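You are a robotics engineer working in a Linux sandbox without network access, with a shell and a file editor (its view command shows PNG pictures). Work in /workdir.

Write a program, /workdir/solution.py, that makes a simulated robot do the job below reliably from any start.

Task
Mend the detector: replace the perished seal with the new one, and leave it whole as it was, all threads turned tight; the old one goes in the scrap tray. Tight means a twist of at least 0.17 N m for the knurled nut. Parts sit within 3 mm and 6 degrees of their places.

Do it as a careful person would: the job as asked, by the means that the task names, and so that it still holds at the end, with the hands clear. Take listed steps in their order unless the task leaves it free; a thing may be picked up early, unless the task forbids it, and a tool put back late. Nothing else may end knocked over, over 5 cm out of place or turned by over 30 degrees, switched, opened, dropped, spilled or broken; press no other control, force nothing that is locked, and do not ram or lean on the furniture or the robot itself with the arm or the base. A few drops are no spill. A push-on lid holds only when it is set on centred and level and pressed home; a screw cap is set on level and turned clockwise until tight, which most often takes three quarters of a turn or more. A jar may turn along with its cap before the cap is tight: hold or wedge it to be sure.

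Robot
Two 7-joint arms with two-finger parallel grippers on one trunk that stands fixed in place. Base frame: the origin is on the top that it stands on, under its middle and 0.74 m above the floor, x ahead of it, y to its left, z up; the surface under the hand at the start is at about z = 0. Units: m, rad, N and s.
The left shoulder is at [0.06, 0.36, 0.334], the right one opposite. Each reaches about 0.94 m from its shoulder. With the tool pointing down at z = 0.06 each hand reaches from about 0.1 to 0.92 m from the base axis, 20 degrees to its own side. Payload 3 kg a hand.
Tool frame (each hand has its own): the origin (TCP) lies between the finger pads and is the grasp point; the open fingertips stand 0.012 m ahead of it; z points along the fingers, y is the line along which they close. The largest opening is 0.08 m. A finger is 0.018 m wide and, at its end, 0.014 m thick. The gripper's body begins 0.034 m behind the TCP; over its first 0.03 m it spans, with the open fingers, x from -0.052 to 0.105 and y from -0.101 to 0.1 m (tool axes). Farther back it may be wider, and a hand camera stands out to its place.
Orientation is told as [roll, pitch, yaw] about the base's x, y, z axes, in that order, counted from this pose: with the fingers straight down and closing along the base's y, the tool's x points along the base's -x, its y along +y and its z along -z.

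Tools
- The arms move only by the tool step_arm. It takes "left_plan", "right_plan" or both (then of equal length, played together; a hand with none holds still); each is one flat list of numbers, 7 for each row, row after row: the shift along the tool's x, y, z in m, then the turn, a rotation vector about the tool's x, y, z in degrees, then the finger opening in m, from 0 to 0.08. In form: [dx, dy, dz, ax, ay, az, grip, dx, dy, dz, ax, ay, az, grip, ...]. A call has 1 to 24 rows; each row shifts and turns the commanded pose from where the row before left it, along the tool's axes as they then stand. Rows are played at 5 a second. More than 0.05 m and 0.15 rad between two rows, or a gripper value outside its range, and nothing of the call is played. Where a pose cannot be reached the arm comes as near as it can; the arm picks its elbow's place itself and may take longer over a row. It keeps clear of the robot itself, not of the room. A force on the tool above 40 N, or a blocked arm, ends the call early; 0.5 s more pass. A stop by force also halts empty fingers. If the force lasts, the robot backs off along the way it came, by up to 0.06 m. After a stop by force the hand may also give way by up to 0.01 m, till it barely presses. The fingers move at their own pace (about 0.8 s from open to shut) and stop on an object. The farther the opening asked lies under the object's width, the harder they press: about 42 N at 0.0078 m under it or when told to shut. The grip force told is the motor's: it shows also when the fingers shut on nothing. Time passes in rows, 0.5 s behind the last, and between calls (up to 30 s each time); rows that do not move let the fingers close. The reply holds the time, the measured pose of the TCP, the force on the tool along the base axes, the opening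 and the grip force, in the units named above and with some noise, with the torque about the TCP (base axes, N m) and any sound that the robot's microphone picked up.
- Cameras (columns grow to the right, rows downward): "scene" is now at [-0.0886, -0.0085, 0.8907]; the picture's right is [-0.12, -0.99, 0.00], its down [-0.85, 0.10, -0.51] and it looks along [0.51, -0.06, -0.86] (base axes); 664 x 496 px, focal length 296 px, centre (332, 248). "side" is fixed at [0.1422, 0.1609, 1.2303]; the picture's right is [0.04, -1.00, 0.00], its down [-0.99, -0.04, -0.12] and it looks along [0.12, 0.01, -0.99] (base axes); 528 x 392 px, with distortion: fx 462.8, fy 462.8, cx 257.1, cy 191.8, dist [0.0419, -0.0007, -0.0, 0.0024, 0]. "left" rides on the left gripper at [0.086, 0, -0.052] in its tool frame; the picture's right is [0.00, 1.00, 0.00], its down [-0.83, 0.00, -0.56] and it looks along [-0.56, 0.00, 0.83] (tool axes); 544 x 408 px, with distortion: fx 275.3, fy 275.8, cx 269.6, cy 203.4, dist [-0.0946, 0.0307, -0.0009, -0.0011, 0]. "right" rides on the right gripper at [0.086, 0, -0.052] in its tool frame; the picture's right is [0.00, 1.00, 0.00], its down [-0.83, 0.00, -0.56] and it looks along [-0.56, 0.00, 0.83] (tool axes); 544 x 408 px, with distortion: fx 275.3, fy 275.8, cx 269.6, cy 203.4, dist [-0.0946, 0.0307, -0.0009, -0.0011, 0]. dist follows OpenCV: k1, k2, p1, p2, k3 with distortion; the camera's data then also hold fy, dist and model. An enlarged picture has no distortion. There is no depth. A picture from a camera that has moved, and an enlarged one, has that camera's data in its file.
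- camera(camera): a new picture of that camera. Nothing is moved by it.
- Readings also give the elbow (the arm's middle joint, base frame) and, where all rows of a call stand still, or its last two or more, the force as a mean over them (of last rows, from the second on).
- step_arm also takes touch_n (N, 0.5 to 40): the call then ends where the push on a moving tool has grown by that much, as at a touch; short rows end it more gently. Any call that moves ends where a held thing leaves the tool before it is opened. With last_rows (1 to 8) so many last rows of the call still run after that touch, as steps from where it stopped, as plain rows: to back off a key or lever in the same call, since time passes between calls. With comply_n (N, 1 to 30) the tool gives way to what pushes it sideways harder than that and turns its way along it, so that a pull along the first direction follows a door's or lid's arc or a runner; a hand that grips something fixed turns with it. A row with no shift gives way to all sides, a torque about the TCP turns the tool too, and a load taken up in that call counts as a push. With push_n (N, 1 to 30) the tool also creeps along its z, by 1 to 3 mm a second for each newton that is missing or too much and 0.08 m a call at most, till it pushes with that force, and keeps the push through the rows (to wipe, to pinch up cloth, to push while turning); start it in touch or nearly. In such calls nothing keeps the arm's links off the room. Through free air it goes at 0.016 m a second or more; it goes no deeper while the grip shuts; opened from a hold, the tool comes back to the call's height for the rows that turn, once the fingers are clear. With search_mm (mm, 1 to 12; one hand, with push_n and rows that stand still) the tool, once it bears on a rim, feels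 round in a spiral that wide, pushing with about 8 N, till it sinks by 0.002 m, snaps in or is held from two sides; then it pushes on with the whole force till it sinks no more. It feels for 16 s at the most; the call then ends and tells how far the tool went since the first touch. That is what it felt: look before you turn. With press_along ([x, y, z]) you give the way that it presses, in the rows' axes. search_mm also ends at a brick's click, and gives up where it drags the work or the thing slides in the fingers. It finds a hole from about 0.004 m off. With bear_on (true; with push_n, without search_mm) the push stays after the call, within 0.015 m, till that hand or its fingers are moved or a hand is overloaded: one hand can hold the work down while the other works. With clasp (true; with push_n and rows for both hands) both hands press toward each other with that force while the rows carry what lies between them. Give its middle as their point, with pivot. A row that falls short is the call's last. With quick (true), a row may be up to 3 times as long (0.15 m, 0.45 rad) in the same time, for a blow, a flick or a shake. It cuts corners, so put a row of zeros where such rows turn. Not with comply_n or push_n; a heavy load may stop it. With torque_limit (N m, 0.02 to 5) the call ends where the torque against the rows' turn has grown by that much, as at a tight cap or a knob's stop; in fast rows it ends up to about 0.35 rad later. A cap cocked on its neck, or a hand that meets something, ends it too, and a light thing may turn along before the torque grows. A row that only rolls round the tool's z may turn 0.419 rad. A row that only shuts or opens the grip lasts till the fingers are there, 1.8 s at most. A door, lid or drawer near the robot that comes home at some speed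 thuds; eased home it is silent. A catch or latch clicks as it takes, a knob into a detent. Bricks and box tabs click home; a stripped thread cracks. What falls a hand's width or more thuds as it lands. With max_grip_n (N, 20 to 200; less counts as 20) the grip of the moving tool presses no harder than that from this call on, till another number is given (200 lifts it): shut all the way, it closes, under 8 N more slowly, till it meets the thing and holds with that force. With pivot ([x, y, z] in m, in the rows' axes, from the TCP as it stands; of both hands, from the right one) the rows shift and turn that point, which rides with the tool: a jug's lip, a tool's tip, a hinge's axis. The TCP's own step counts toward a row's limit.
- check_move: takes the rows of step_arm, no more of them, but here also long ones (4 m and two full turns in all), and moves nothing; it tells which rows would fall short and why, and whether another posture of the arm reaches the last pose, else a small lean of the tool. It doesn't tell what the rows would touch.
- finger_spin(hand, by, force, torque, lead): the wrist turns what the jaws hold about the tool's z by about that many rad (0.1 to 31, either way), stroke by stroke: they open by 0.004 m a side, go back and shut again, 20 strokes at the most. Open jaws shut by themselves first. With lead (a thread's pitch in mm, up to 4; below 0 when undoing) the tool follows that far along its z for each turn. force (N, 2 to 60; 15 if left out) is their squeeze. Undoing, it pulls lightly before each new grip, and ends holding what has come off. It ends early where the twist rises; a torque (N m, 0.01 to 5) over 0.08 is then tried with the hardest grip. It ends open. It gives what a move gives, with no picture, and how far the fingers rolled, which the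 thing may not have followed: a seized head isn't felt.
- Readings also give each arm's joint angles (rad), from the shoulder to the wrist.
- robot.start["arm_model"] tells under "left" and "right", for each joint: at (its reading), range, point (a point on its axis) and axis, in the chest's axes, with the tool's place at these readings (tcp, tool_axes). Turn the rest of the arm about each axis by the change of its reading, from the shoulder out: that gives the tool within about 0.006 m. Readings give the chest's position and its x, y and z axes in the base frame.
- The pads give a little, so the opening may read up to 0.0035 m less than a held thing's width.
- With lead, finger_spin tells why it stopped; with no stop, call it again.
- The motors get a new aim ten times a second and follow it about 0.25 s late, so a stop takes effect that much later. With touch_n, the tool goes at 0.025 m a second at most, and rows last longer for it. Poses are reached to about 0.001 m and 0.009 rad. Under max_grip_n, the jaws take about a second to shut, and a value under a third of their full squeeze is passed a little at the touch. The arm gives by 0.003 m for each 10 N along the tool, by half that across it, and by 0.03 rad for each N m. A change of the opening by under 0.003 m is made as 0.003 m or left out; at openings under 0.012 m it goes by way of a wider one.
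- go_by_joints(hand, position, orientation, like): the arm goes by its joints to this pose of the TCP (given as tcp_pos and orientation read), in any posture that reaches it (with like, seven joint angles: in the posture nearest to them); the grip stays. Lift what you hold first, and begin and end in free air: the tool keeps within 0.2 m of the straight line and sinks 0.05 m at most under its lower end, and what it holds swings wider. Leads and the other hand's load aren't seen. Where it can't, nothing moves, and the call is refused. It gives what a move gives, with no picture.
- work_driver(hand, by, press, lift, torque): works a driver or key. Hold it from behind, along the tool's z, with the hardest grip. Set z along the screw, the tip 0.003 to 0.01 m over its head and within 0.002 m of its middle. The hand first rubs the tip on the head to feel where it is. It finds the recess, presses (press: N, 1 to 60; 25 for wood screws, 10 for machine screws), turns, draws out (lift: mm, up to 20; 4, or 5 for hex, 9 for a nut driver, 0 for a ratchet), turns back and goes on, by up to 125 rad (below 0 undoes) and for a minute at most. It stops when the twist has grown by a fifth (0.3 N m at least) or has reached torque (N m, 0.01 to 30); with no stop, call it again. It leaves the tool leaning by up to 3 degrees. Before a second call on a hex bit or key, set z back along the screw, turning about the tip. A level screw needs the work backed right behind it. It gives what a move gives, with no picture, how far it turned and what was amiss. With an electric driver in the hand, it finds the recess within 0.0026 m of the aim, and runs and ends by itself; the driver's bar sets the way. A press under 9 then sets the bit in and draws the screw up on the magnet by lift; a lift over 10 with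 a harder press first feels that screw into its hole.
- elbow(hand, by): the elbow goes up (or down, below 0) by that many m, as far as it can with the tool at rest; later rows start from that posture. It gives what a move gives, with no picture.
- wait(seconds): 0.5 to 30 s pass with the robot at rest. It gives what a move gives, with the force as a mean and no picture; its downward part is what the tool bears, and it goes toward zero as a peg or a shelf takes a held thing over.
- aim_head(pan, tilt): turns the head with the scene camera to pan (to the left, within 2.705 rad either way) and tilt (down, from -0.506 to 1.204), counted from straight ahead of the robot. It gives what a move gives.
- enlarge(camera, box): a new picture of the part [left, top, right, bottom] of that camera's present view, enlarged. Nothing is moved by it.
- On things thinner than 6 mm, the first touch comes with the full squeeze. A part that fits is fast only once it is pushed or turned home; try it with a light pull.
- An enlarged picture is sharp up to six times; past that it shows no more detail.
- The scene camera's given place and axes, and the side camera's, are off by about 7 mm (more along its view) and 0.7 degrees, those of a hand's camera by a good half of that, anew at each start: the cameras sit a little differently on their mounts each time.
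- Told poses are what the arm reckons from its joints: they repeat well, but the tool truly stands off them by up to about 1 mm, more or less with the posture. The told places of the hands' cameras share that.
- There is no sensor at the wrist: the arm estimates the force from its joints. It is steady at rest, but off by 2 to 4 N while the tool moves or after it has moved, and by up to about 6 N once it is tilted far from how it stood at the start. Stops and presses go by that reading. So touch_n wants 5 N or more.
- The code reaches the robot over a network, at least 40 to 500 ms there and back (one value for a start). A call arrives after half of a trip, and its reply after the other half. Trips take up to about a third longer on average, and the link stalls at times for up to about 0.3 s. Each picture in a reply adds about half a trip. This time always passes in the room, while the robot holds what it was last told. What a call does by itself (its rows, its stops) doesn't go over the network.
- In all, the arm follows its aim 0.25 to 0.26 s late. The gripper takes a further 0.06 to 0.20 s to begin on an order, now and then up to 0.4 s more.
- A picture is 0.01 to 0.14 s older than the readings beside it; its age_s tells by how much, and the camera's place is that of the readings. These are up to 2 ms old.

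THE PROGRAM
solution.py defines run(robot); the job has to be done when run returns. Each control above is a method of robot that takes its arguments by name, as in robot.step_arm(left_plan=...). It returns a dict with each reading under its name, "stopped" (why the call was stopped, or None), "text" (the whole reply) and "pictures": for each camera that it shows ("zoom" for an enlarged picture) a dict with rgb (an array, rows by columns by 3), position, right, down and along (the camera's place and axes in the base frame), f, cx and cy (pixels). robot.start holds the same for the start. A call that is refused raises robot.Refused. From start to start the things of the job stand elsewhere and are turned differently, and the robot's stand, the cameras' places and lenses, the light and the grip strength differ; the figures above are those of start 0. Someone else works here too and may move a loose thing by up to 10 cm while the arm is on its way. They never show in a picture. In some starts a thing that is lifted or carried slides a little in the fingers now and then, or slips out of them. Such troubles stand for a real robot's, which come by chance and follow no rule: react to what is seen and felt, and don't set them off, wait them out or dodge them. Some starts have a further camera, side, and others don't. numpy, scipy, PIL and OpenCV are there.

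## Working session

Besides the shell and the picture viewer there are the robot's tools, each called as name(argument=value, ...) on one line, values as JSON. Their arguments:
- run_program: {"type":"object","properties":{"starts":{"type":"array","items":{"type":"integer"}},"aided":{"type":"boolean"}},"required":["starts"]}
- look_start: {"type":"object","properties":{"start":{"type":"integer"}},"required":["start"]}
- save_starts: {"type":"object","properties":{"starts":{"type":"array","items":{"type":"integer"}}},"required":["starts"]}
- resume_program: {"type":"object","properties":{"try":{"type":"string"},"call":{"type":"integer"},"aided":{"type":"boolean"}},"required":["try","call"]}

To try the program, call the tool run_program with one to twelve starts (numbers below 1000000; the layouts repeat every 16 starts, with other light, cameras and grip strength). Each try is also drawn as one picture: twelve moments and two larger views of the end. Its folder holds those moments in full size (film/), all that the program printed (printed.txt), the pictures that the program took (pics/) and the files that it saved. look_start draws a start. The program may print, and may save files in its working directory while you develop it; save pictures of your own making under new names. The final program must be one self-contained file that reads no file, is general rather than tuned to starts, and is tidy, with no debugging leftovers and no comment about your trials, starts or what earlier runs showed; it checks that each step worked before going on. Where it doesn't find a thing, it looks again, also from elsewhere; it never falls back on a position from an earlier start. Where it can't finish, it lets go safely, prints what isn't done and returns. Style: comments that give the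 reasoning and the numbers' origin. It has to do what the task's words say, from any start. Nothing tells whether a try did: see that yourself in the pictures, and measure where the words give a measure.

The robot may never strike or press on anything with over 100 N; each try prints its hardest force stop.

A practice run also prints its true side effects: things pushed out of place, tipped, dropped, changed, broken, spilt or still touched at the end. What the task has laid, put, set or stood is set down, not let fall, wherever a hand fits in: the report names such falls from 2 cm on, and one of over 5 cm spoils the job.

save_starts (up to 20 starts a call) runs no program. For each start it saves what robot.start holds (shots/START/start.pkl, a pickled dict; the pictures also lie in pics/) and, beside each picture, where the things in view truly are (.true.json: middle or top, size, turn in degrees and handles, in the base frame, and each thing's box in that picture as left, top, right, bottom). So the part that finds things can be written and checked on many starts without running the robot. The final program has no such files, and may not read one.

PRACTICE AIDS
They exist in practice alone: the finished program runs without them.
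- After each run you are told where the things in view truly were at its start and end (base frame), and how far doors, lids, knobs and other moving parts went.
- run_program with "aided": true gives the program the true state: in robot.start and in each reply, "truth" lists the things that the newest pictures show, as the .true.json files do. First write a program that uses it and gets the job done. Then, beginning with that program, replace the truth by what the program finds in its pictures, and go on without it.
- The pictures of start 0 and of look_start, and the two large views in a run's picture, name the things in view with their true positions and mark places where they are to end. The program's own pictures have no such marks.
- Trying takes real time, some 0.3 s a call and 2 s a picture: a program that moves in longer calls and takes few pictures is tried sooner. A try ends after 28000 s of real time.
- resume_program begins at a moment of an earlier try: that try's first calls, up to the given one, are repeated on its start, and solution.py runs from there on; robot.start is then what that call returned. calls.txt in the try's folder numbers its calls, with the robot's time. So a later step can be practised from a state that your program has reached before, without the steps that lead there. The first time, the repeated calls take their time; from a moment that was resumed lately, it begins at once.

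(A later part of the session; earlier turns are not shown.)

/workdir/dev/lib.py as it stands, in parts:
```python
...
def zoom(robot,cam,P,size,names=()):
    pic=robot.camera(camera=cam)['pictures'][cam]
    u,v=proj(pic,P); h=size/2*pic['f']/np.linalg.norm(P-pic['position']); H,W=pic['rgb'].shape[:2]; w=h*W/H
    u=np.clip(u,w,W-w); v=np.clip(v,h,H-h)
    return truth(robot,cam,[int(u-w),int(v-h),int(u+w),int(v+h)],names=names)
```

View /tmp/s78.png

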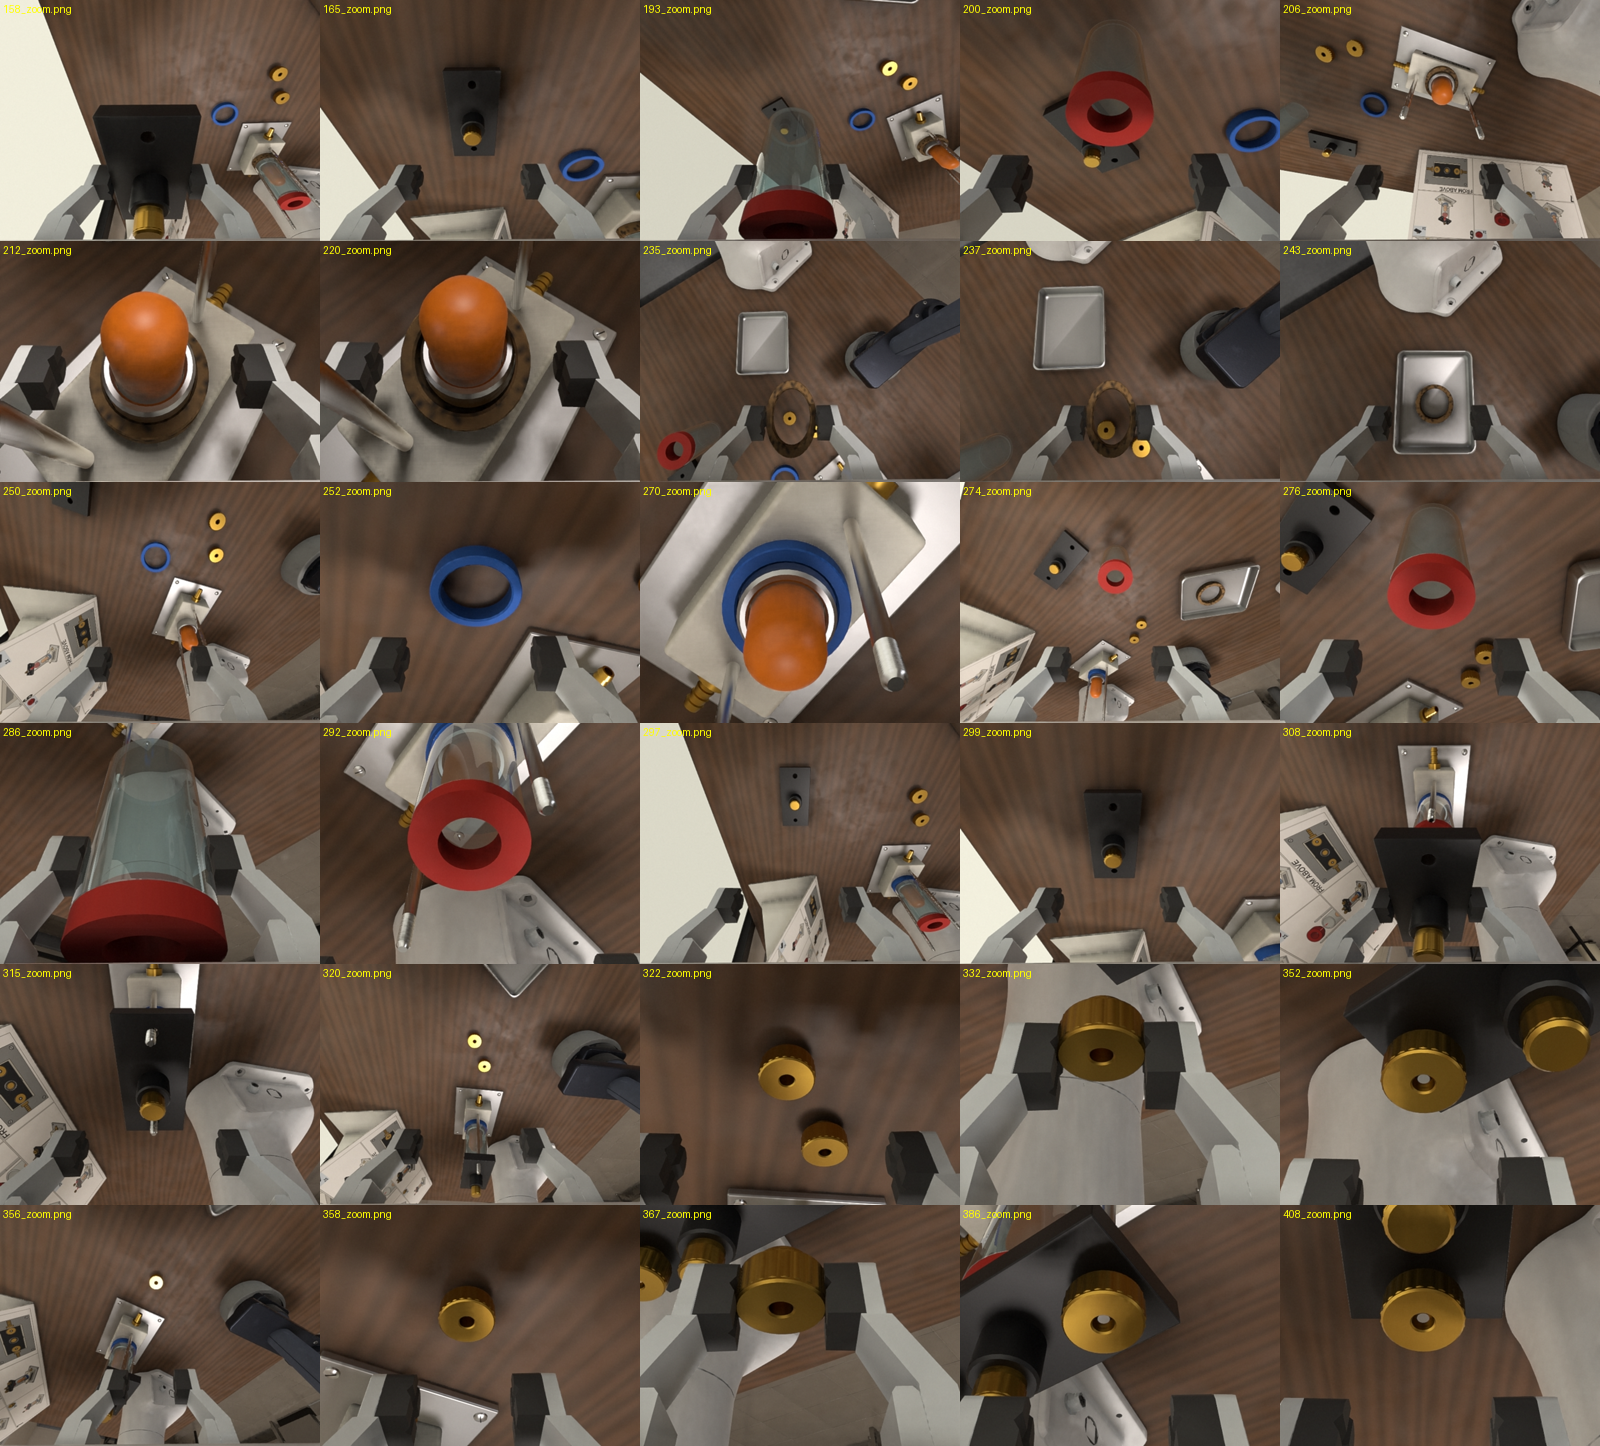

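```bash
cd /workdir && python3 - <<'E'
from PIL import Image, ImageDraw
import glob,os
def sheet(run, names, out, w=320):
    ims=[]
    for n in names:
        im=Image.open(f'runs/{run}/pics/{n}').convert('RGB'); im=im.resize((w,int(w*im.height/im.width)))
        ImageDraw.Draw(im).text((3,3),n,fill='yellow'); ims.append(im)
    c=5; h=ims[0].height
    S=Image.new('RGB',(c*w,((len(ims)+c-1)//c)*h))
    for i,im in enumerate(ims): S.paste(im,((i%c)*w,(i//c)*h))
    S.save(out)
a=sorted(os.path.basename(p) for p in glob.glob('runs/085_start81/pics/*zoom.png'))
sheet('085_start81',[n for n in a if 268<int(n[:3])<500][:25],'/tmp/s81.png')
E
sed -n 226,300p runs/085_start81/calls.txt | tr '\n' ';'
```

```text
226 493.6 s enlarge;227 494.6 s check_move;228 496.2 s step_arm;229 501.1 s step_arm;230 502.6 s step_arm;231 508.4 s step_arm;232 509.5 s step_arm;233 510.0 s enlarge;234 513.2 s step_arm;235 514.7 s step_arm;236 516.9 s step_arm;237 518.0 s step_arm;238 519.2 s step_arm;239 521.1 s step_arm;240 521.6 s enlarge;241 524.6 s step_arm;242 526.1 s step_arm;243 528.1 s step_arm;244 529.8 s step_arm;245 533.1 s step_arm;246 535.0 s step_arm;247 536.5 s step_arm;248 541.5 s step_arm;249 543.2 s step_arm;250 547.4 s go_by_joints;251 550.3 s step_arm;252 553.0 s step_arm;253 553.5 s enlarge;254 554.2 s check_move;255 556.2 s step_arm;256 557.6 s step_arm;257 561.1 s step_arm;258 565.1 s step_arm;259 566.2 s step_arm;260 567.6 s step_arm;261 572.9 s step_arm;262 574.3 s step_arm;263 577.0 s step_arm;264 577.5 s check_move;265 578.6 s step_arm;266 582.4 s step_arm;267 582.8 s enlarge;268 583.8 s check_move;269 585.4 s step_arm;270 590.2 s step_arm;271 591.5 s step_arm;272 597.3 s step_arm;273 598.4 s step_arm;274 598.9 s enlarge;275 600.6 s step_arm;276 603.4 s step_arm;277 605.0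 s step_arm;278 606.6 s step_arm;279 608.4 s step_arm;280 609.8 s step_arm;281 615.5 s step_arm;282 617.9 s step_arm;283 619.6 s step_arm;284 623.2 s go_by_joints;285 625.5 s step_arm;286 627.5 s step_arm;287 627.9 s enlarge;288 628.6 s check_move;289 630.6 s step_arm;290 631.9 s step_arm;291 633.1 s step_arm;292 636.4 s step_arm;293 640.4 s step_arm;294 641.5 s step_arm;295 642.9 s step_arm;296 648.2 s step_arm;297 649.5 s step_arm;298 652.1 s step_arm;299 652.5 s check_move;300 653.7 s step_arm;
```

View /tmp/s81.png

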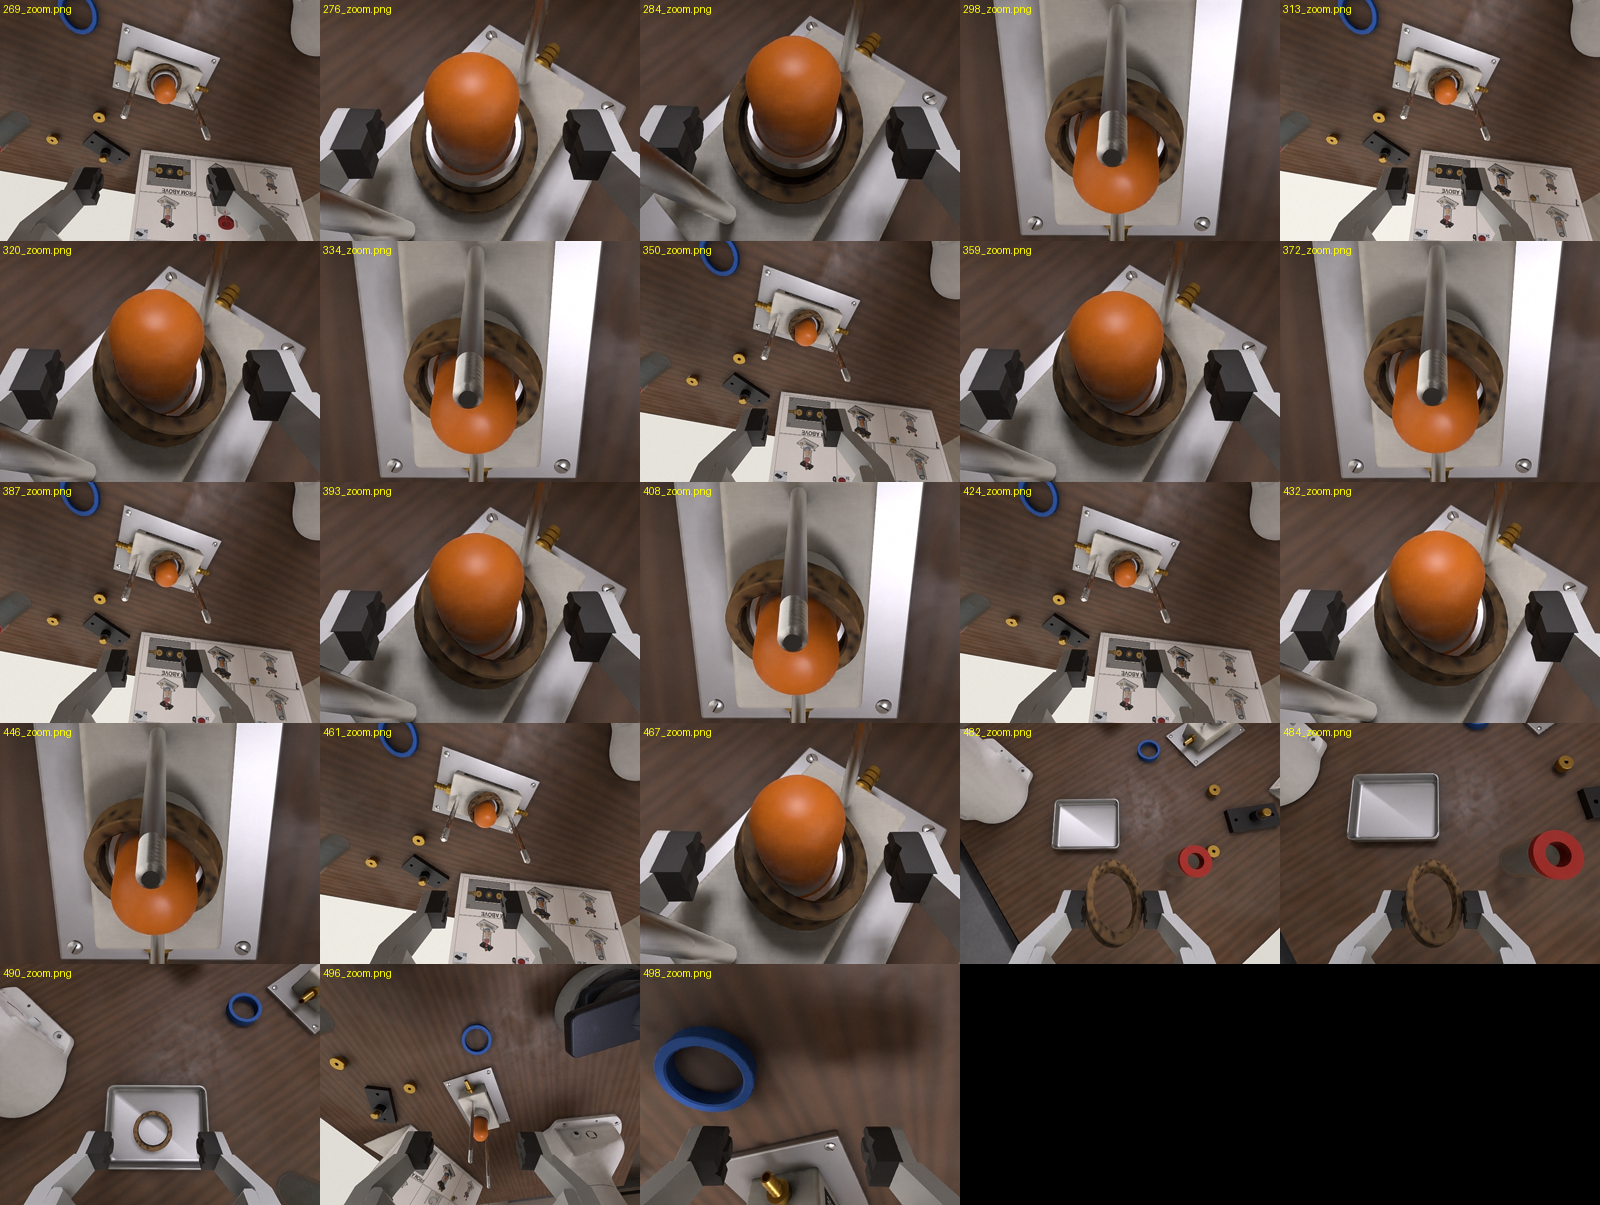

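run_program(starts=[83,84,85,86,87,88,89,90,91,92,93,94])

```text
start 83: the program ran to its end; ended at 1107 s after 974 calls; force stops 0; side effects: none; picture: runs/086_start83/film.png
truly, at the start (base frame, m): detector float middle [0.335, 0.14, 0.073], turned -90.0 degrees; seal middle [0.186, -0.046, 0.006], turned -38.0 degrees; sight tube middle [0.335, 0.14, 0.094], turned -90.0 degrees; vent head middle [0.335, 0.14, 0.164], turned -90.0 degrees; knurled nut middle [0.335, 0.181, 0.163], turned -90.0 degrees; knurled nut middle [0.335, 0.099, 0.163], turned -90.0 degrees; perished seal middle [0.335, 0.14, 0.048], turned -90.0 degrees; scrap tray top [0.31, -0.226, 0.004], turned -92.0 degrees; leaflet middle [0.506, 0.461, 0.133], turned -102.0 degrees
truly, at the end (base frame, m): detector float middle [0.336, 0.139, 0.073], turned -90.0 degrees; seal middle [0.335, 0.139, 0.048], turned -56.0 degrees; sight tube middle [0.525, -0.077, 0.04], turned -81.0 degrees; top gasket middle [0.489, -0.012, 0.008], turned -43.0 degrees; vent head middle [0.185, 0.19, 0.021], turned -148.0 degrees; knurled nut middle [0.184, 0.091, 0.008], turned 116.0 degrees; knurled nut middle [0.36, -0.011, 0.008], turned 88.0 degrees; perished seal middle [0.311, -0.227, 0.01], turned -47.0 degrees; scrap tray top [0.31, -0.226, 0.004], turned -92.0 degrees; scrap tray middle [0.31, -0.226, 0.011], turned -92.0 degrees
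sight tube on: a part has slipped out of the fingers
sight tube on: the sight tube is not to be found on the table
sight tube on: the fingers did not get the sight tube
sight tube on: the sight tube is not to be found on the table
sight tube on: the fingers did not get the sight tube
sight tube on: the sight tube is not to be found on the table
sight tube on: the fingers did not get the sight tube
sight tube on: the sight tube is not to be found on the table
Not done: sight tube on, vent head on, second nut on, first nut on, first nut snug, second nut snug, second nut tight, first nut tight, last look

start 84: the program ran to its end; ended at 745 s after 392 calls; force stops 0; side effects: none; picture: runs/086_start84/film.png
truly, at the start (base frame, m): detector float middle [0.335, 0.14, 0.073], turned -90.0 degrees; seal middle [0.223, -0.002, 0.006], turned 125.0 degrees; sight tube middle [0.335, 0.14, 0.094], turned -90.0 degrees; vent head middle [0.335, 0.14, 0.164], turned -90.0 degrees; knurled nut middle [0.335, 0.181, 0.163], turned -90.0 degrees; knurled nut middle [0.335, 0.099, 0.163], turned -90.0 degrees; perished seal middle [0.335, 0.14, 0.048], turned -90.0 degrees; scrap tray top [0.459, -0.103, 0.004], turned -64.0 degrees; leaflet middle [0.562, 0.325, 0.133], turned -74.0 degrees; scrap tray middle [0.459, -0.103, 0.011], turned -64.0 degrees
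truly, at the end (base frame, m): detector float middle [0.335, 0.14, 0.073], turned -90.0 degrees; seal middle [0.335, 0.14, 0.048], turned 111.0 degrees; sight tube middle [0.335, 0.14, 0.094], turned -89.0 degrees; vent head middle [0.335, 0.14, 0.164], turned -90.0 degrees; knurled nut middle [0.335, 0.181, 0.163], turned 146.0 degrees; knurled nut middle [0.335, 0.099, 0.163], turned 8.0 degrees; perished seal middle [0.458, -0.102, 0.01], turned -109.0 degrees; scrap tray top [0.459, -0.103, 0.004], turned -64.0 degrees; leaflet middle [0.562, 0.325, 0.133], turned -74.0 degrees; scrap tray middle [0.459, -0.103, 0.011], turned -64.0 degrees
Done: the new seal is in, the perished one in the scrap tray, and both nuts are tight.

start 85: the program ran to its end; ended at 760 s after 392 calls; force stops 0; side effects: none; picture: runs/086_start85/film.png
truly, at the start (base frame, m): detector float middle [0.335, 0.14, 0.073], turned -90.0 degrees; seal middle [0.201, 0.096, 0.006], turned -109.0 degrees; sight tube middle [0.335, 0.14, 0.094], turned -90.0 degrees; vent head middle [0.335, 0.14, 0.164], turned -90.0 degrees; knurled nut middle [0.335, 0.181, 0.163], turned -90.0 degrees; knurled nut middle [0.335, 0.099, 0.163], turned -90.0 degrees; perished seal middle [0.335, 0.14, 0.048], turned -90.0 degrees; scrap tray top [0.238, -0.081, 0.004], turned -129.0 degrees; leaflet middle [0.543, 0.429, 0.133], turned -90.0 degrees
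truly, at the end (base frame, m): detector float middle [0.336, 0.139, 0.073], turned -90.0 degrees; seal middle [0.335, 0.14, 0.048], turned -102.0 degrees; sight tube middle [0.335, 0.139, 0.094], turned -92.0 degrees; vent head middle [0.335, 0.14, 0.164], turned -90.0 degrees; knurled nut middle [0.335, 0.181, 0.163], turned 56.0 degrees; knurled nut middle [0.335, 0.099, 0.163], turned 98.0 degrees; perished seal middle [0.238, -0.079, 0.01], turned -82.0 degrees; scrap tray top [0.238, -0.081, 0.004], turned -129.0 degrees; scrap tray middle [0.238, -0.081, 0.011], turned -129.0 degrees; leaflet middle [0.543, 0.429, 0.133], turned -90.0 degrees
Done: the new seal is in, the perished one in the scrap tray, and both nuts are tight.

start 86: the program ran to its end; ended at 891 s after 459 calls; force stops 0; side effects: none; picture: runs/086_start86/film.png
truly, at the start (base frame, m): detector float middle [0.335, 0.14, 0.073], turned -90.0 degrees; seal middle [0.353, -0.003, 0.006], turned -176.0 degrees; sight tube middle [0.335, 0.14, 0.094], turned -90.0 degrees; vent head middle [0.335, 0.14, 0.164], turned -90.0 degrees; knurled nut middle [0.335, 0.181, 0.163], turned -90.0 degrees; knurled nut middle [0.335, 0.099, 0.163], turned -90.0 degrees; perished seal middle [0.335, 0.14, 0.048], turned -90.0 degrees; scrap tray top [0.398, -0.196, 0.004], turned -112.0 degrees; leaflet middle [0.502, 0.358, 0.133], turned -83.0 degrees; scrap tray middle [0.398, -0.196, 0.011], turned -112.0 degrees
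truly, at the end (base frame, m): detector float middle [0.336, 0.139, 0.073], turned -90.0 degrees; seal middle [0.335, 0.14, 0.048], turned 156.0 degrees; sight tube middle [0.335, 0.14, 0.094], turned -90.0 degrees; vent head middle [0.335, 0.14, 0.164], turned -90.0 degrees; knurled nut middle [0.335, 0.181, 0.163], turned 176.0 degrees; knurled nut middle [0.335, 0.099, 0.163], turned 140.0 degrees; perished seal middle [0.398, -0.196, 0.01], turned -67.0 degrees; scrap tray top [0.398, -0.196, 0.004], turned -112.0 degrees; leaflet middle [0.502, 0.358, 0.133], turned -83.0 degrees
first nut off: the knurled nut has slipped
first nut off: a nut is no longer on its stud
Done: the new seal is in, the perished one in the scrap tray, and both nuts are tight.

start 87: the program ran to its end; ended at 842 s after 422 calls; force stops 0; side effects: none; picture: runs/086_start87/film.png
truly, at the start (base frame, m): detector float middle [0.235, 0.09, 0.073], turned -90.0 degrees; seal middle [0.319, 0.058, 0.006], turned 2.0 degrees; sight tube middle [0.235, 0.09, 0.094], turned -90.0 degrees; vent head middle [0.235, 0.09, 0.164], turned -90.0 degrees; knurled nut middle [0.235, 0.131, 0.163], turned -90.0 degrees; knurled nut middle [0.235, 0.049, 0.163], turned -90.0 degrees; perished seal middle [0.235, 0.09, 0.048], turned -90.0 degrees; scrap tray top [0.356, -0.121, 0.004], turned 94.0 degrees; leaflet middle [0.468, 0.362, 0.133], turned -89.0 degrees
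truly, at the end (base frame, m): seal middle [0.235, 0.09, 0.048], turned -34.0 degrees; sight tube middle [0.235, 0.09, 0.094], turned -75.0 degrees; vent head middle [0.235, 0.09, 0.164], turned -90.0 degrees; knurled nut middle [0.235, 0.131, 0.163], turned 57.0 degrees; knurled nut middle [0.235, 0.049, 0.163], turned 42.0 degrees; perished seal middle [0.356, -0.118, 0.01], turned -129.0 degrees; scrap tray top [0.356, -0.121, 0.004], turned 94.0 degrees; door lever middle [0.722, 0.961, 0.281], turned to -0.0 degrees (shut 0.0, open 40.0); scrap tray middle [0.356, -0.121, 0.011], turned 94.0 degrees; leaflet middle [0.468, 0.362, 0.133], turned -89.0 degrees
truly, parts that move: door lever turns from 0 (shut) to 40 (open) degrees: -0 at the start, -0 to -0 on the way, -0 at the end
Done: the new seal is in, the perished one in the scrap tray, and both nuts are tight.

start 88: the program ran to its end; ended at 718 s after 389 calls; force stops 0; side effects: none; picture: runs/086_start88/film.png
truly, at the start (base frame, m): detector float middle [0.285, 0.19, 0.073], turned -90.0 degrees; seal middle [0.359, -0.008, 0.006], turned -118.0 degrees; sight tube middle [0.285, 0.19, 0.094], turned -90.0 degrees; vent head middle [0.285, 0.19, 0.164], turned -90.0 degrees; knurled nut middle [0.285, 0.231, 0.163], turned -90.0 degrees; knurled nut middle [0.285, 0.149, 0.163], turned -90.0 degrees; perished seal middle [0.285, 0.19, 0.048], turned -90.0 degrees; scrap tray top [0.211, -0.176, 0.004], turned -86.0 degrees; leaflet middle [0.54, 0.568, 0.133], turned -84.0 degrees
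truly, at the end (base frame, m): detector float middle [0.285, 0.19, 0.073], turned -90.0 degrees; seal middle [0.285, 0.19, 0.048], turned -157.0 degrees; sight tube middle [0.284, 0.19, 0.094], turned -105.0 degrees; vent head middle [0.285, 0.19, 0.164], turned -90.0 degrees; knurled nut middle [0.285, 0.231, 0.163], turned 65.0 degrees; knurled nut middle [0.285, 0.149, 0.163], turned 116.0 degrees; perished seal middle [0.219, -0.174, 0.01], turned -40.0 degrees; scrap tray top [0.211, -0.176, 0.004], turned -86.0 degrees; leaflet middle [0.54, 0.568, 0.133], turned -84.0 degrees
Done: the new seal is in, the perished one in the scrap tray, and both nuts are tight.

start 89: the program ran to its end; ended at 801 s after 389 calls; force stops 1, the hardest at 40 N; side effects: none; picture: runs/086_start89/film.png
truly, at the start (base frame, m): seal middle [0.167, -0.024, 0.006], turned -51.0 degrees; sight tube middle [0.135, 0.14, 0.094], turned -90.0 degrees; vent head middle [0.135, 0.14, 0.164], turned -90.0 degrees; knurled nut middle [0.135, 0.181, 0.163], turned -90.0 degrees; knurled nut middle [0.135, 0.099, 0.163], turned -90.0 degrees; perished seal middle [0.135, 0.14, 0.048], turned -90.0 degrees; scrap tray top [0.166, -0.179, 0.004], turned -68.0 degrees; leaflet middle [0.364, 0.443, 0.133], turned -107.0 degrees
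truly, at the end (base frame, m): seal middle [0.135, 0.139, 0.048], turned -38.0 degrees; sight tube middle [0.135, 0.139, 0.094], turned -38.0 degrees; vent head middle [0.135, 0.14, 0.164], turned -90.0 degrees; knurled nut middle [0.135, 0.181, 0.163], turned 118.0 degrees; knurled nut middle [0.135, 0.099, 0.163], turned 73.0 degrees; perished seal middle [0.166, -0.179, 0.01], turned -21.0 degrees; scrap tray top [0.166, -0.179, 0.004], turned -68.0 degrees; door lever middle [0.622, 1.012, 0.281], turned to -0.0 degrees (shut 0.0, open 40.0); leaflet middle [0.364, 0.443, 0.133], turned -107.0 degrees; scrap tray middle [0.166, -0.179, 0.011], turned -68.0 degrees
truly, parts that move: door lever turns from 0 (shut) to 40 (open) degrees: -0 at the start, -0 to -0 on the way, -0 at the end
Done: the new seal is in, the perished one in the scrap tray, and both nuts are tight.

start 90: the program ran to its end; ended at 749 s after 394 calls; force stops 0; side effects: none; picture: runs/086_start90/film.png
truly, at the start (base frame, m): detector float middle [0.335, 0.14, 0.073], turned -90.0 degrees; seal middle [0.436, 0.147, 0.006], turned -113.0 degrees; sight tube middle [0.335, 0.14, 0.094], turned -90.0 degrees; vent head middle [0.335, 0.14, 0.164], turned -90.0 degrees; knurled nut middle [0.335, 0.181, 0.163], turned -90.0 degrees; knurled nut middle [0.335, 0.099, 0.163], turned -90.0 degrees; perished seal middle [0.335, 0.14, 0.048], turned -90.0 degrees; scrap tray top [0.394, -0.249, 0.004], turned -51.0 degrees; leaflet middle [0.606, 0.392, 0.133], turned -94.0 degrees
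truly, at the end (base frame, m): detector float middle [0.336, 0.139, 0.073], turned -90.0 degrees; seal middle [0.335, 0.139, 0.048], turned -127.0 degrees; sight tube middle [0.335, 0.14, 0.094], turned -135.0 degrees; vent head middle [0.336, 0.139, 0.164], turned -90.0 degrees; knurled nut middle [0.335, 0.181, 0.163], turned 162.0 degrees; knurled nut middle [0.335, 0.099, 0.163], turned -7.0 degrees; perished seal middle [0.393, -0.248, 0.01], turned -94.0 degrees; scrap tray top [0.394, -0.249, 0.004], turned -51.0 degrees; leaflet middle [0.606, 0.392, 0.133], turned -94.0 degrees
Done: the new seal is in, the perished one in the scrap tray, and both nuts are tight.

start 91: the program ran to its end; ended at 791 s after 393 calls; force stops 0; side effects: none; picture: runs/086_start91/film.png
truly, at the start (base frame, m): detector float middle [0.285, 0.19, 0.073], turned -90.0 degrees; seal middle [0.31, 0.001, 0.006], turned 46.0 degrees; sight tube middle [0.285, 0.19, 0.094], turned -90.0 degrees; vent head middle [0.285, 0.19, 0.164], turned -90.0 degrees; knurled nut middle [0.285, 0.231, 0.163], turned -90.0 degrees; knurled nut middle [0.285, 0.149, 0.163], turned -90.0 degrees; perished seal middle [0.285, 0.19, 0.048], turned -90.0 degrees; scrap tray top [0.302, -0.199, 0.004], turned -58.0 degrees; leaflet middle [0.5, 0.508, 0.133], turned -101.0 degrees
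truly, at the end (base frame, m): detector float middle [0.285, 0.19, 0.073], turned -90.0 degrees; seal middle [0.285, 0.19, 0.048], turned 28.0 degrees; sight tube middle [0.285, 0.19, 0.094], turned -75.0 degrees; vent head middle [0.285, 0.19, 0.164], turned -90.0 degrees; knurled nut middle [0.285, 0.231, 0.163], turned -178.0 degrees; knurled nut middle [0.285, 0.149, 0.163], turned 30.0 degrees; perished seal middle [0.307, -0.205, 0.01], turned -103.0 degrees; scrap tray top [0.302, -0.199, 0.004], turned -58.0 degrees; leaflet middle [0.5, 0.508, 0.133], turned -101.0 degrees
second nut off: a part has slipped out of the fingers
Done: the new seal is in, the perished one in the scrap tray, and both nuts are tight.

start 92: the program ran to its end; ended at 806 s after 419 calls; force stops 0; side effects: none; picture: runs/086_start92/film.png
truly, at the start (base frame, m): detector float middle [0.335, 0.14, 0.073], turned -90.0 degrees; seal middle [0.255, -0.049, 0.006], turned 125.0 degrees; sight tube middle [0.335, 0.14, 0.094], turned -90.0 degrees; vent head middle [0.335, 0.14, 0.164], turned -90.0 degrees; knurled nut middle [0.335, 0.181, 0.163], turned -90.0 degrees; knurled nut middle [0.335, 0.099, 0.163], turned -90.0 degrees; perished seal middle [0.335, 0.14, 0.048], turned -90.0 degrees; scrap tray top [0.247, -0.201, 0.004], turned -54.0 degrees; leaflet middle [0.599, 0.376, 0.133], turned -95.0 degrees
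truly, at the end (base frame, m): detector float middle [0.334, 0.14, 0.073], turned -91.0 degrees; seal middle [0.335, 0.141, 0.048], turned 122.0 degrees; sight tube middle [0.335, 0.14, 0.094], turned -90.0 degrees; vent head middle [0.336, 0.139, 0.164], turned -90.0 degrees; knurled nut middle [0.335, 0.181, 0.163], turned -166.0 degrees; knurled nut middle [0.335, 0.099, 0.163], turned 21.0 degrees; perished seal middle [0.254, -0.211, 0.01], turned -99.0 degrees; scrap tray top [0.247, -0.201, 0.004], turned -54.0 degrees; leaflet middle [0.599, 0.376, 0.133], turned -95.0 degrees
perished seal into the scrap tray: the perished seal has slipped
Done: the new seal is in, the perished one in the scrap tray, and both nuts are tight.

start 93: the program ran to its end; ended at 988 s after 468 calls; force stops 0; side effects: none; picture: runs/086_start93/film.png
truly, at the start (base frame, m): seal middle [0.299, -0.038, 0.006], turned -156.0 degrees; sight tube middle [0.265, 0.074, 0.094], turned -135.0 degrees; vent head middle [0.265, 0.074, 0.164], turned -135.0 degrees; knurled nut middle [0.294, 0.103, 0.163], turned -135.0 degrees; knurled nut middle [0.236, 0.045, 0.163], turned -135.0 degrees; perished seal middle [0.265, 0.074, 0.048], turned -135.0 degrees; scrap tray top [0.138, -0.086, 0.004], turned -148.0 degrees; leaflet middle [0.614, 0.025, 0.133], turned -135.0 degrees
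truly, at the end (base frame, m): seal middle [0.265, 0.074, 0.048], turned 159.0 degrees; sight tube middle [0.266, 0.074, 0.094], turned -41.0 degrees; vent head middle [0.266, 0.074, 0.164], turned -134.0 degrees; knurled nut middle [0.294, 0.103, 0.163], turned -46.0 degrees; knurled nut middle [0.236, 0.045, 0.163], turned 129.0 degrees; perished seal middle [0.139, -0.086, 0.01], turned 168.0 degrees; scrap tray top [0.138, -0.086, 0.004], turned -148.0 degrees; scrap tray middle [0.138, -0.086, 0.011], turned -148.0 degrees; leaflet middle [0.614, 0.025, 0.133], turned -135.0 degrees
first nut off: a part has slipped out of the fingers
vent head on: a part has slipped out of the fingers
vent head on: a part has slipped out of the fingers
Done: the new seal is in, the perished one in the scrap tray, and both nuts are tight.

start 94: the program ran to its end; ended at 914 s after 398 calls; force stops 0; side effects: none; picture: runs/086_start94/film.png
truly, at the start (base frame, m): detector float middle [0.185, 0.19, 0.073], turned -90.0 degrees; seal middle [0.288, 0.078, 0.006], turned 22.0 degrees; sight tube middle [0.185, 0.19, 0.094], turned -90.0 degrees; vent head middle [0.185, 0.19, 0.164], turned -90.0 degrees; knurled nut middle [0.185, 0.231, 0.163], turned -90.0 degrees; knurled nut middle [0.185, 0.149, 0.163], turned -90.0 degrees; perished seal middle [0.185, 0.19, 0.048], turned -90.0 degrees; scrap tray top [0.161, -0.17, 0.004], turned -126.0 degrees; leaflet middle [0.448, 0.422, 0.133], turned -81.0 degrees
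truly, at the end (base frame, m): detector float middle [0.186, 0.189, 0.073], turned -90.0 degrees; seal middle [0.185, 0.191, 0.048], turned 45.0 degrees; sight tube middle [0.185, 0.189, 0.094], turned -87.0 degrees; vent head middle [0.186, 0.189, 0.164], turned -90.0 degrees; knurled nut middle [0.185, 0.231, 0.163], turned 148.0 degrees; knurled nut middle [0.185, 0.149, 0.163], turned 40.0 degrees; perished seal middle [0.16, -0.171, 0.01], turned 11.0 degrees; scrap tray top [0.161, -0.17, 0.004], turned -126.0 degrees; leaflet middle [0.448, 0.422, 0.133], turned -81.0 degrees
Done: the new seal is in, the perished one in the scrap tray, and both nuts are tight.
```

```bash
cd /workdir && cat > sheet.py <<'E'
import sys,glob,os
from PIL import Image, ImageDraw
run,lo,hi,out=sys.argv[1],int(sys.argv[2]),int(sys.argv[3]),sys.argv[4]
w=int(sys.argv[5]) if len(sys.argv)>5 else 320
c=1600//w
a=sorted((os.path.basename(p) for p in glob.glob(f'runs/{run}/pics/*zoom.png')),key=lambda n:int(n.split('_')[0]))
names=[n for n in a if lo<=int(n.split('_')[0])<=hi][:c*5]
ims=[]
for n in names:
    im=Image.open(f'runs/{run}/pics/{n}').convert('RGB'); im=im.resize((w,w*3//4))
    ImageDraw.Draw(im).text((3,3),n,fill='yellow'); ims.append(im)
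h=ims[0].height
S=Image.new('RGB',(c*w,((len(ims)+c-1)//c)*h))
for i,im in enumerate(ims): S.paste(im,((i%c)*w,(i//c)*h))
S.save(out)
E
python3 sheet.py 086_start83 240 400 /tmp/s83.png; cat mk.sh build.sh final.sh; ls exp
```

```text
#!/bin/bash
# mk.sh exp/file.py [RUN N]: solution = sources + state of look N + experiment (redefines run) + proxy
cd /workdir
echo > /tmp/state.py
if [ -n "$2" ]; then cd /workdir; python3 - $2 $3 > /tmp/state.py <<'P'
import json,sys
L=list(map(json.loads,open(f'/workdir/runs/{sys.argv[1]}/looks.jsonl')))
l=[l for l in L if l['n']<=int(sys.argv[2]) and l['camera']=='right'][-1]
lf=[t['centre'] for k in L for t in (k['truth'] or []) if t['name']=='leaflet']
sc=[k['shift'] for k in L if k['camera']=='scene']
l.pop('truth'); l['leaflet']=lf[0] if lf else None; l['scene']=sc[-1] if sc else None
exec(open('/workdir/t/job.py').read())
import zlib,base64
try: l['bare']=base64.b64encode(zlib.compress(rebuild(sys.argv[1]).top.bare.tobytes())).decode()
except Exception as e: print('# no map',repr(e))
print('STATE =',l)
P
fi
cat src/[a-z]_*.py /tmp/state.py dev/restore.py $1 dev/proxy.py > solution.py; python3 -c "import ast;ast.parse(open('/workdir/solution.py').read())"
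#!/bin/bash
cd /workdir; cat src/[a-z]_*.py dev/proxy.py > solution.py; python3 -c "import ast;ast.parse(open('/workdir/solution.py').read())"
#!/bin/bash
cd /workdir; cat src/[a-z]_*.py | grep -v '^ *note(' > solution.py
python3 - <<'P'
import ast,collections
s=open('/workdir/solution.py').read(); t=ast.parse(s)
used=collections.Counter()
for n in ast.walk(t):
    if isinstance(n,ast.Name) and isinstance(n.ctx,ast.Load): used[n.id]+=1
    if isinstance(n,ast.Attribute) and isinstance(n.ctx,ast.Load): used[n.attr]+=1
for n in ast.walk(t):
    if isinstance(n,(ast.FunctionDef,ast.ClassDef)) and not used[n.name] and not n.name.startswith('__') and n.name!='run': print('unused def',n.name)
    if isinstance(n,ast.Attribute) and isinstance(n.ctx,ast.Store) and not used[n.attr]: print('unused attr',n.attr)
    if isinstance(n,ast.alias) and not used[n.asname or n.name]: print('unused import',n.name)
    if isinstance(n,ast.FunctionDef):
        st={x.id for x in ast.walk(n) if isinstance(x,ast.Name) and isinstance(x.ctx,ast.Store)}|{a.arg for a in n.args.args}
        ld={x.id for x in ast.walk(n) if isinstance(x,ast.Name) and isinstance(x.ctx,ast.Load)}
        if st-ld-{'_','self'}: print('unused local',n.name,st-ld-{'_','self'})
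for n in t.body:
    if isinstance(n,ast.Assign):
        for x in ast.walk(n):
            if isinstance(x,ast.Name) and isinstance(x.ctx,ast.Store) and not used[x.id]: print('unused const',x.id)
print('note' in used, len(s.split('\n')),'lines')
for i,l in enumerate(s.split('\n')):
    if len(l)>110: print(i+1,len(l),l.strip()[:60])
P
e1.py
e10.py
e11.py
e12.py
e13.py
e14.py
e15.py
e16.py
e17.py
e18.py
e19.py
e2.py
e20.py
e21.py
e22.py
e3.py
e4.py
e5.py
e6.py
e7.py
e8.py
e9.py
```

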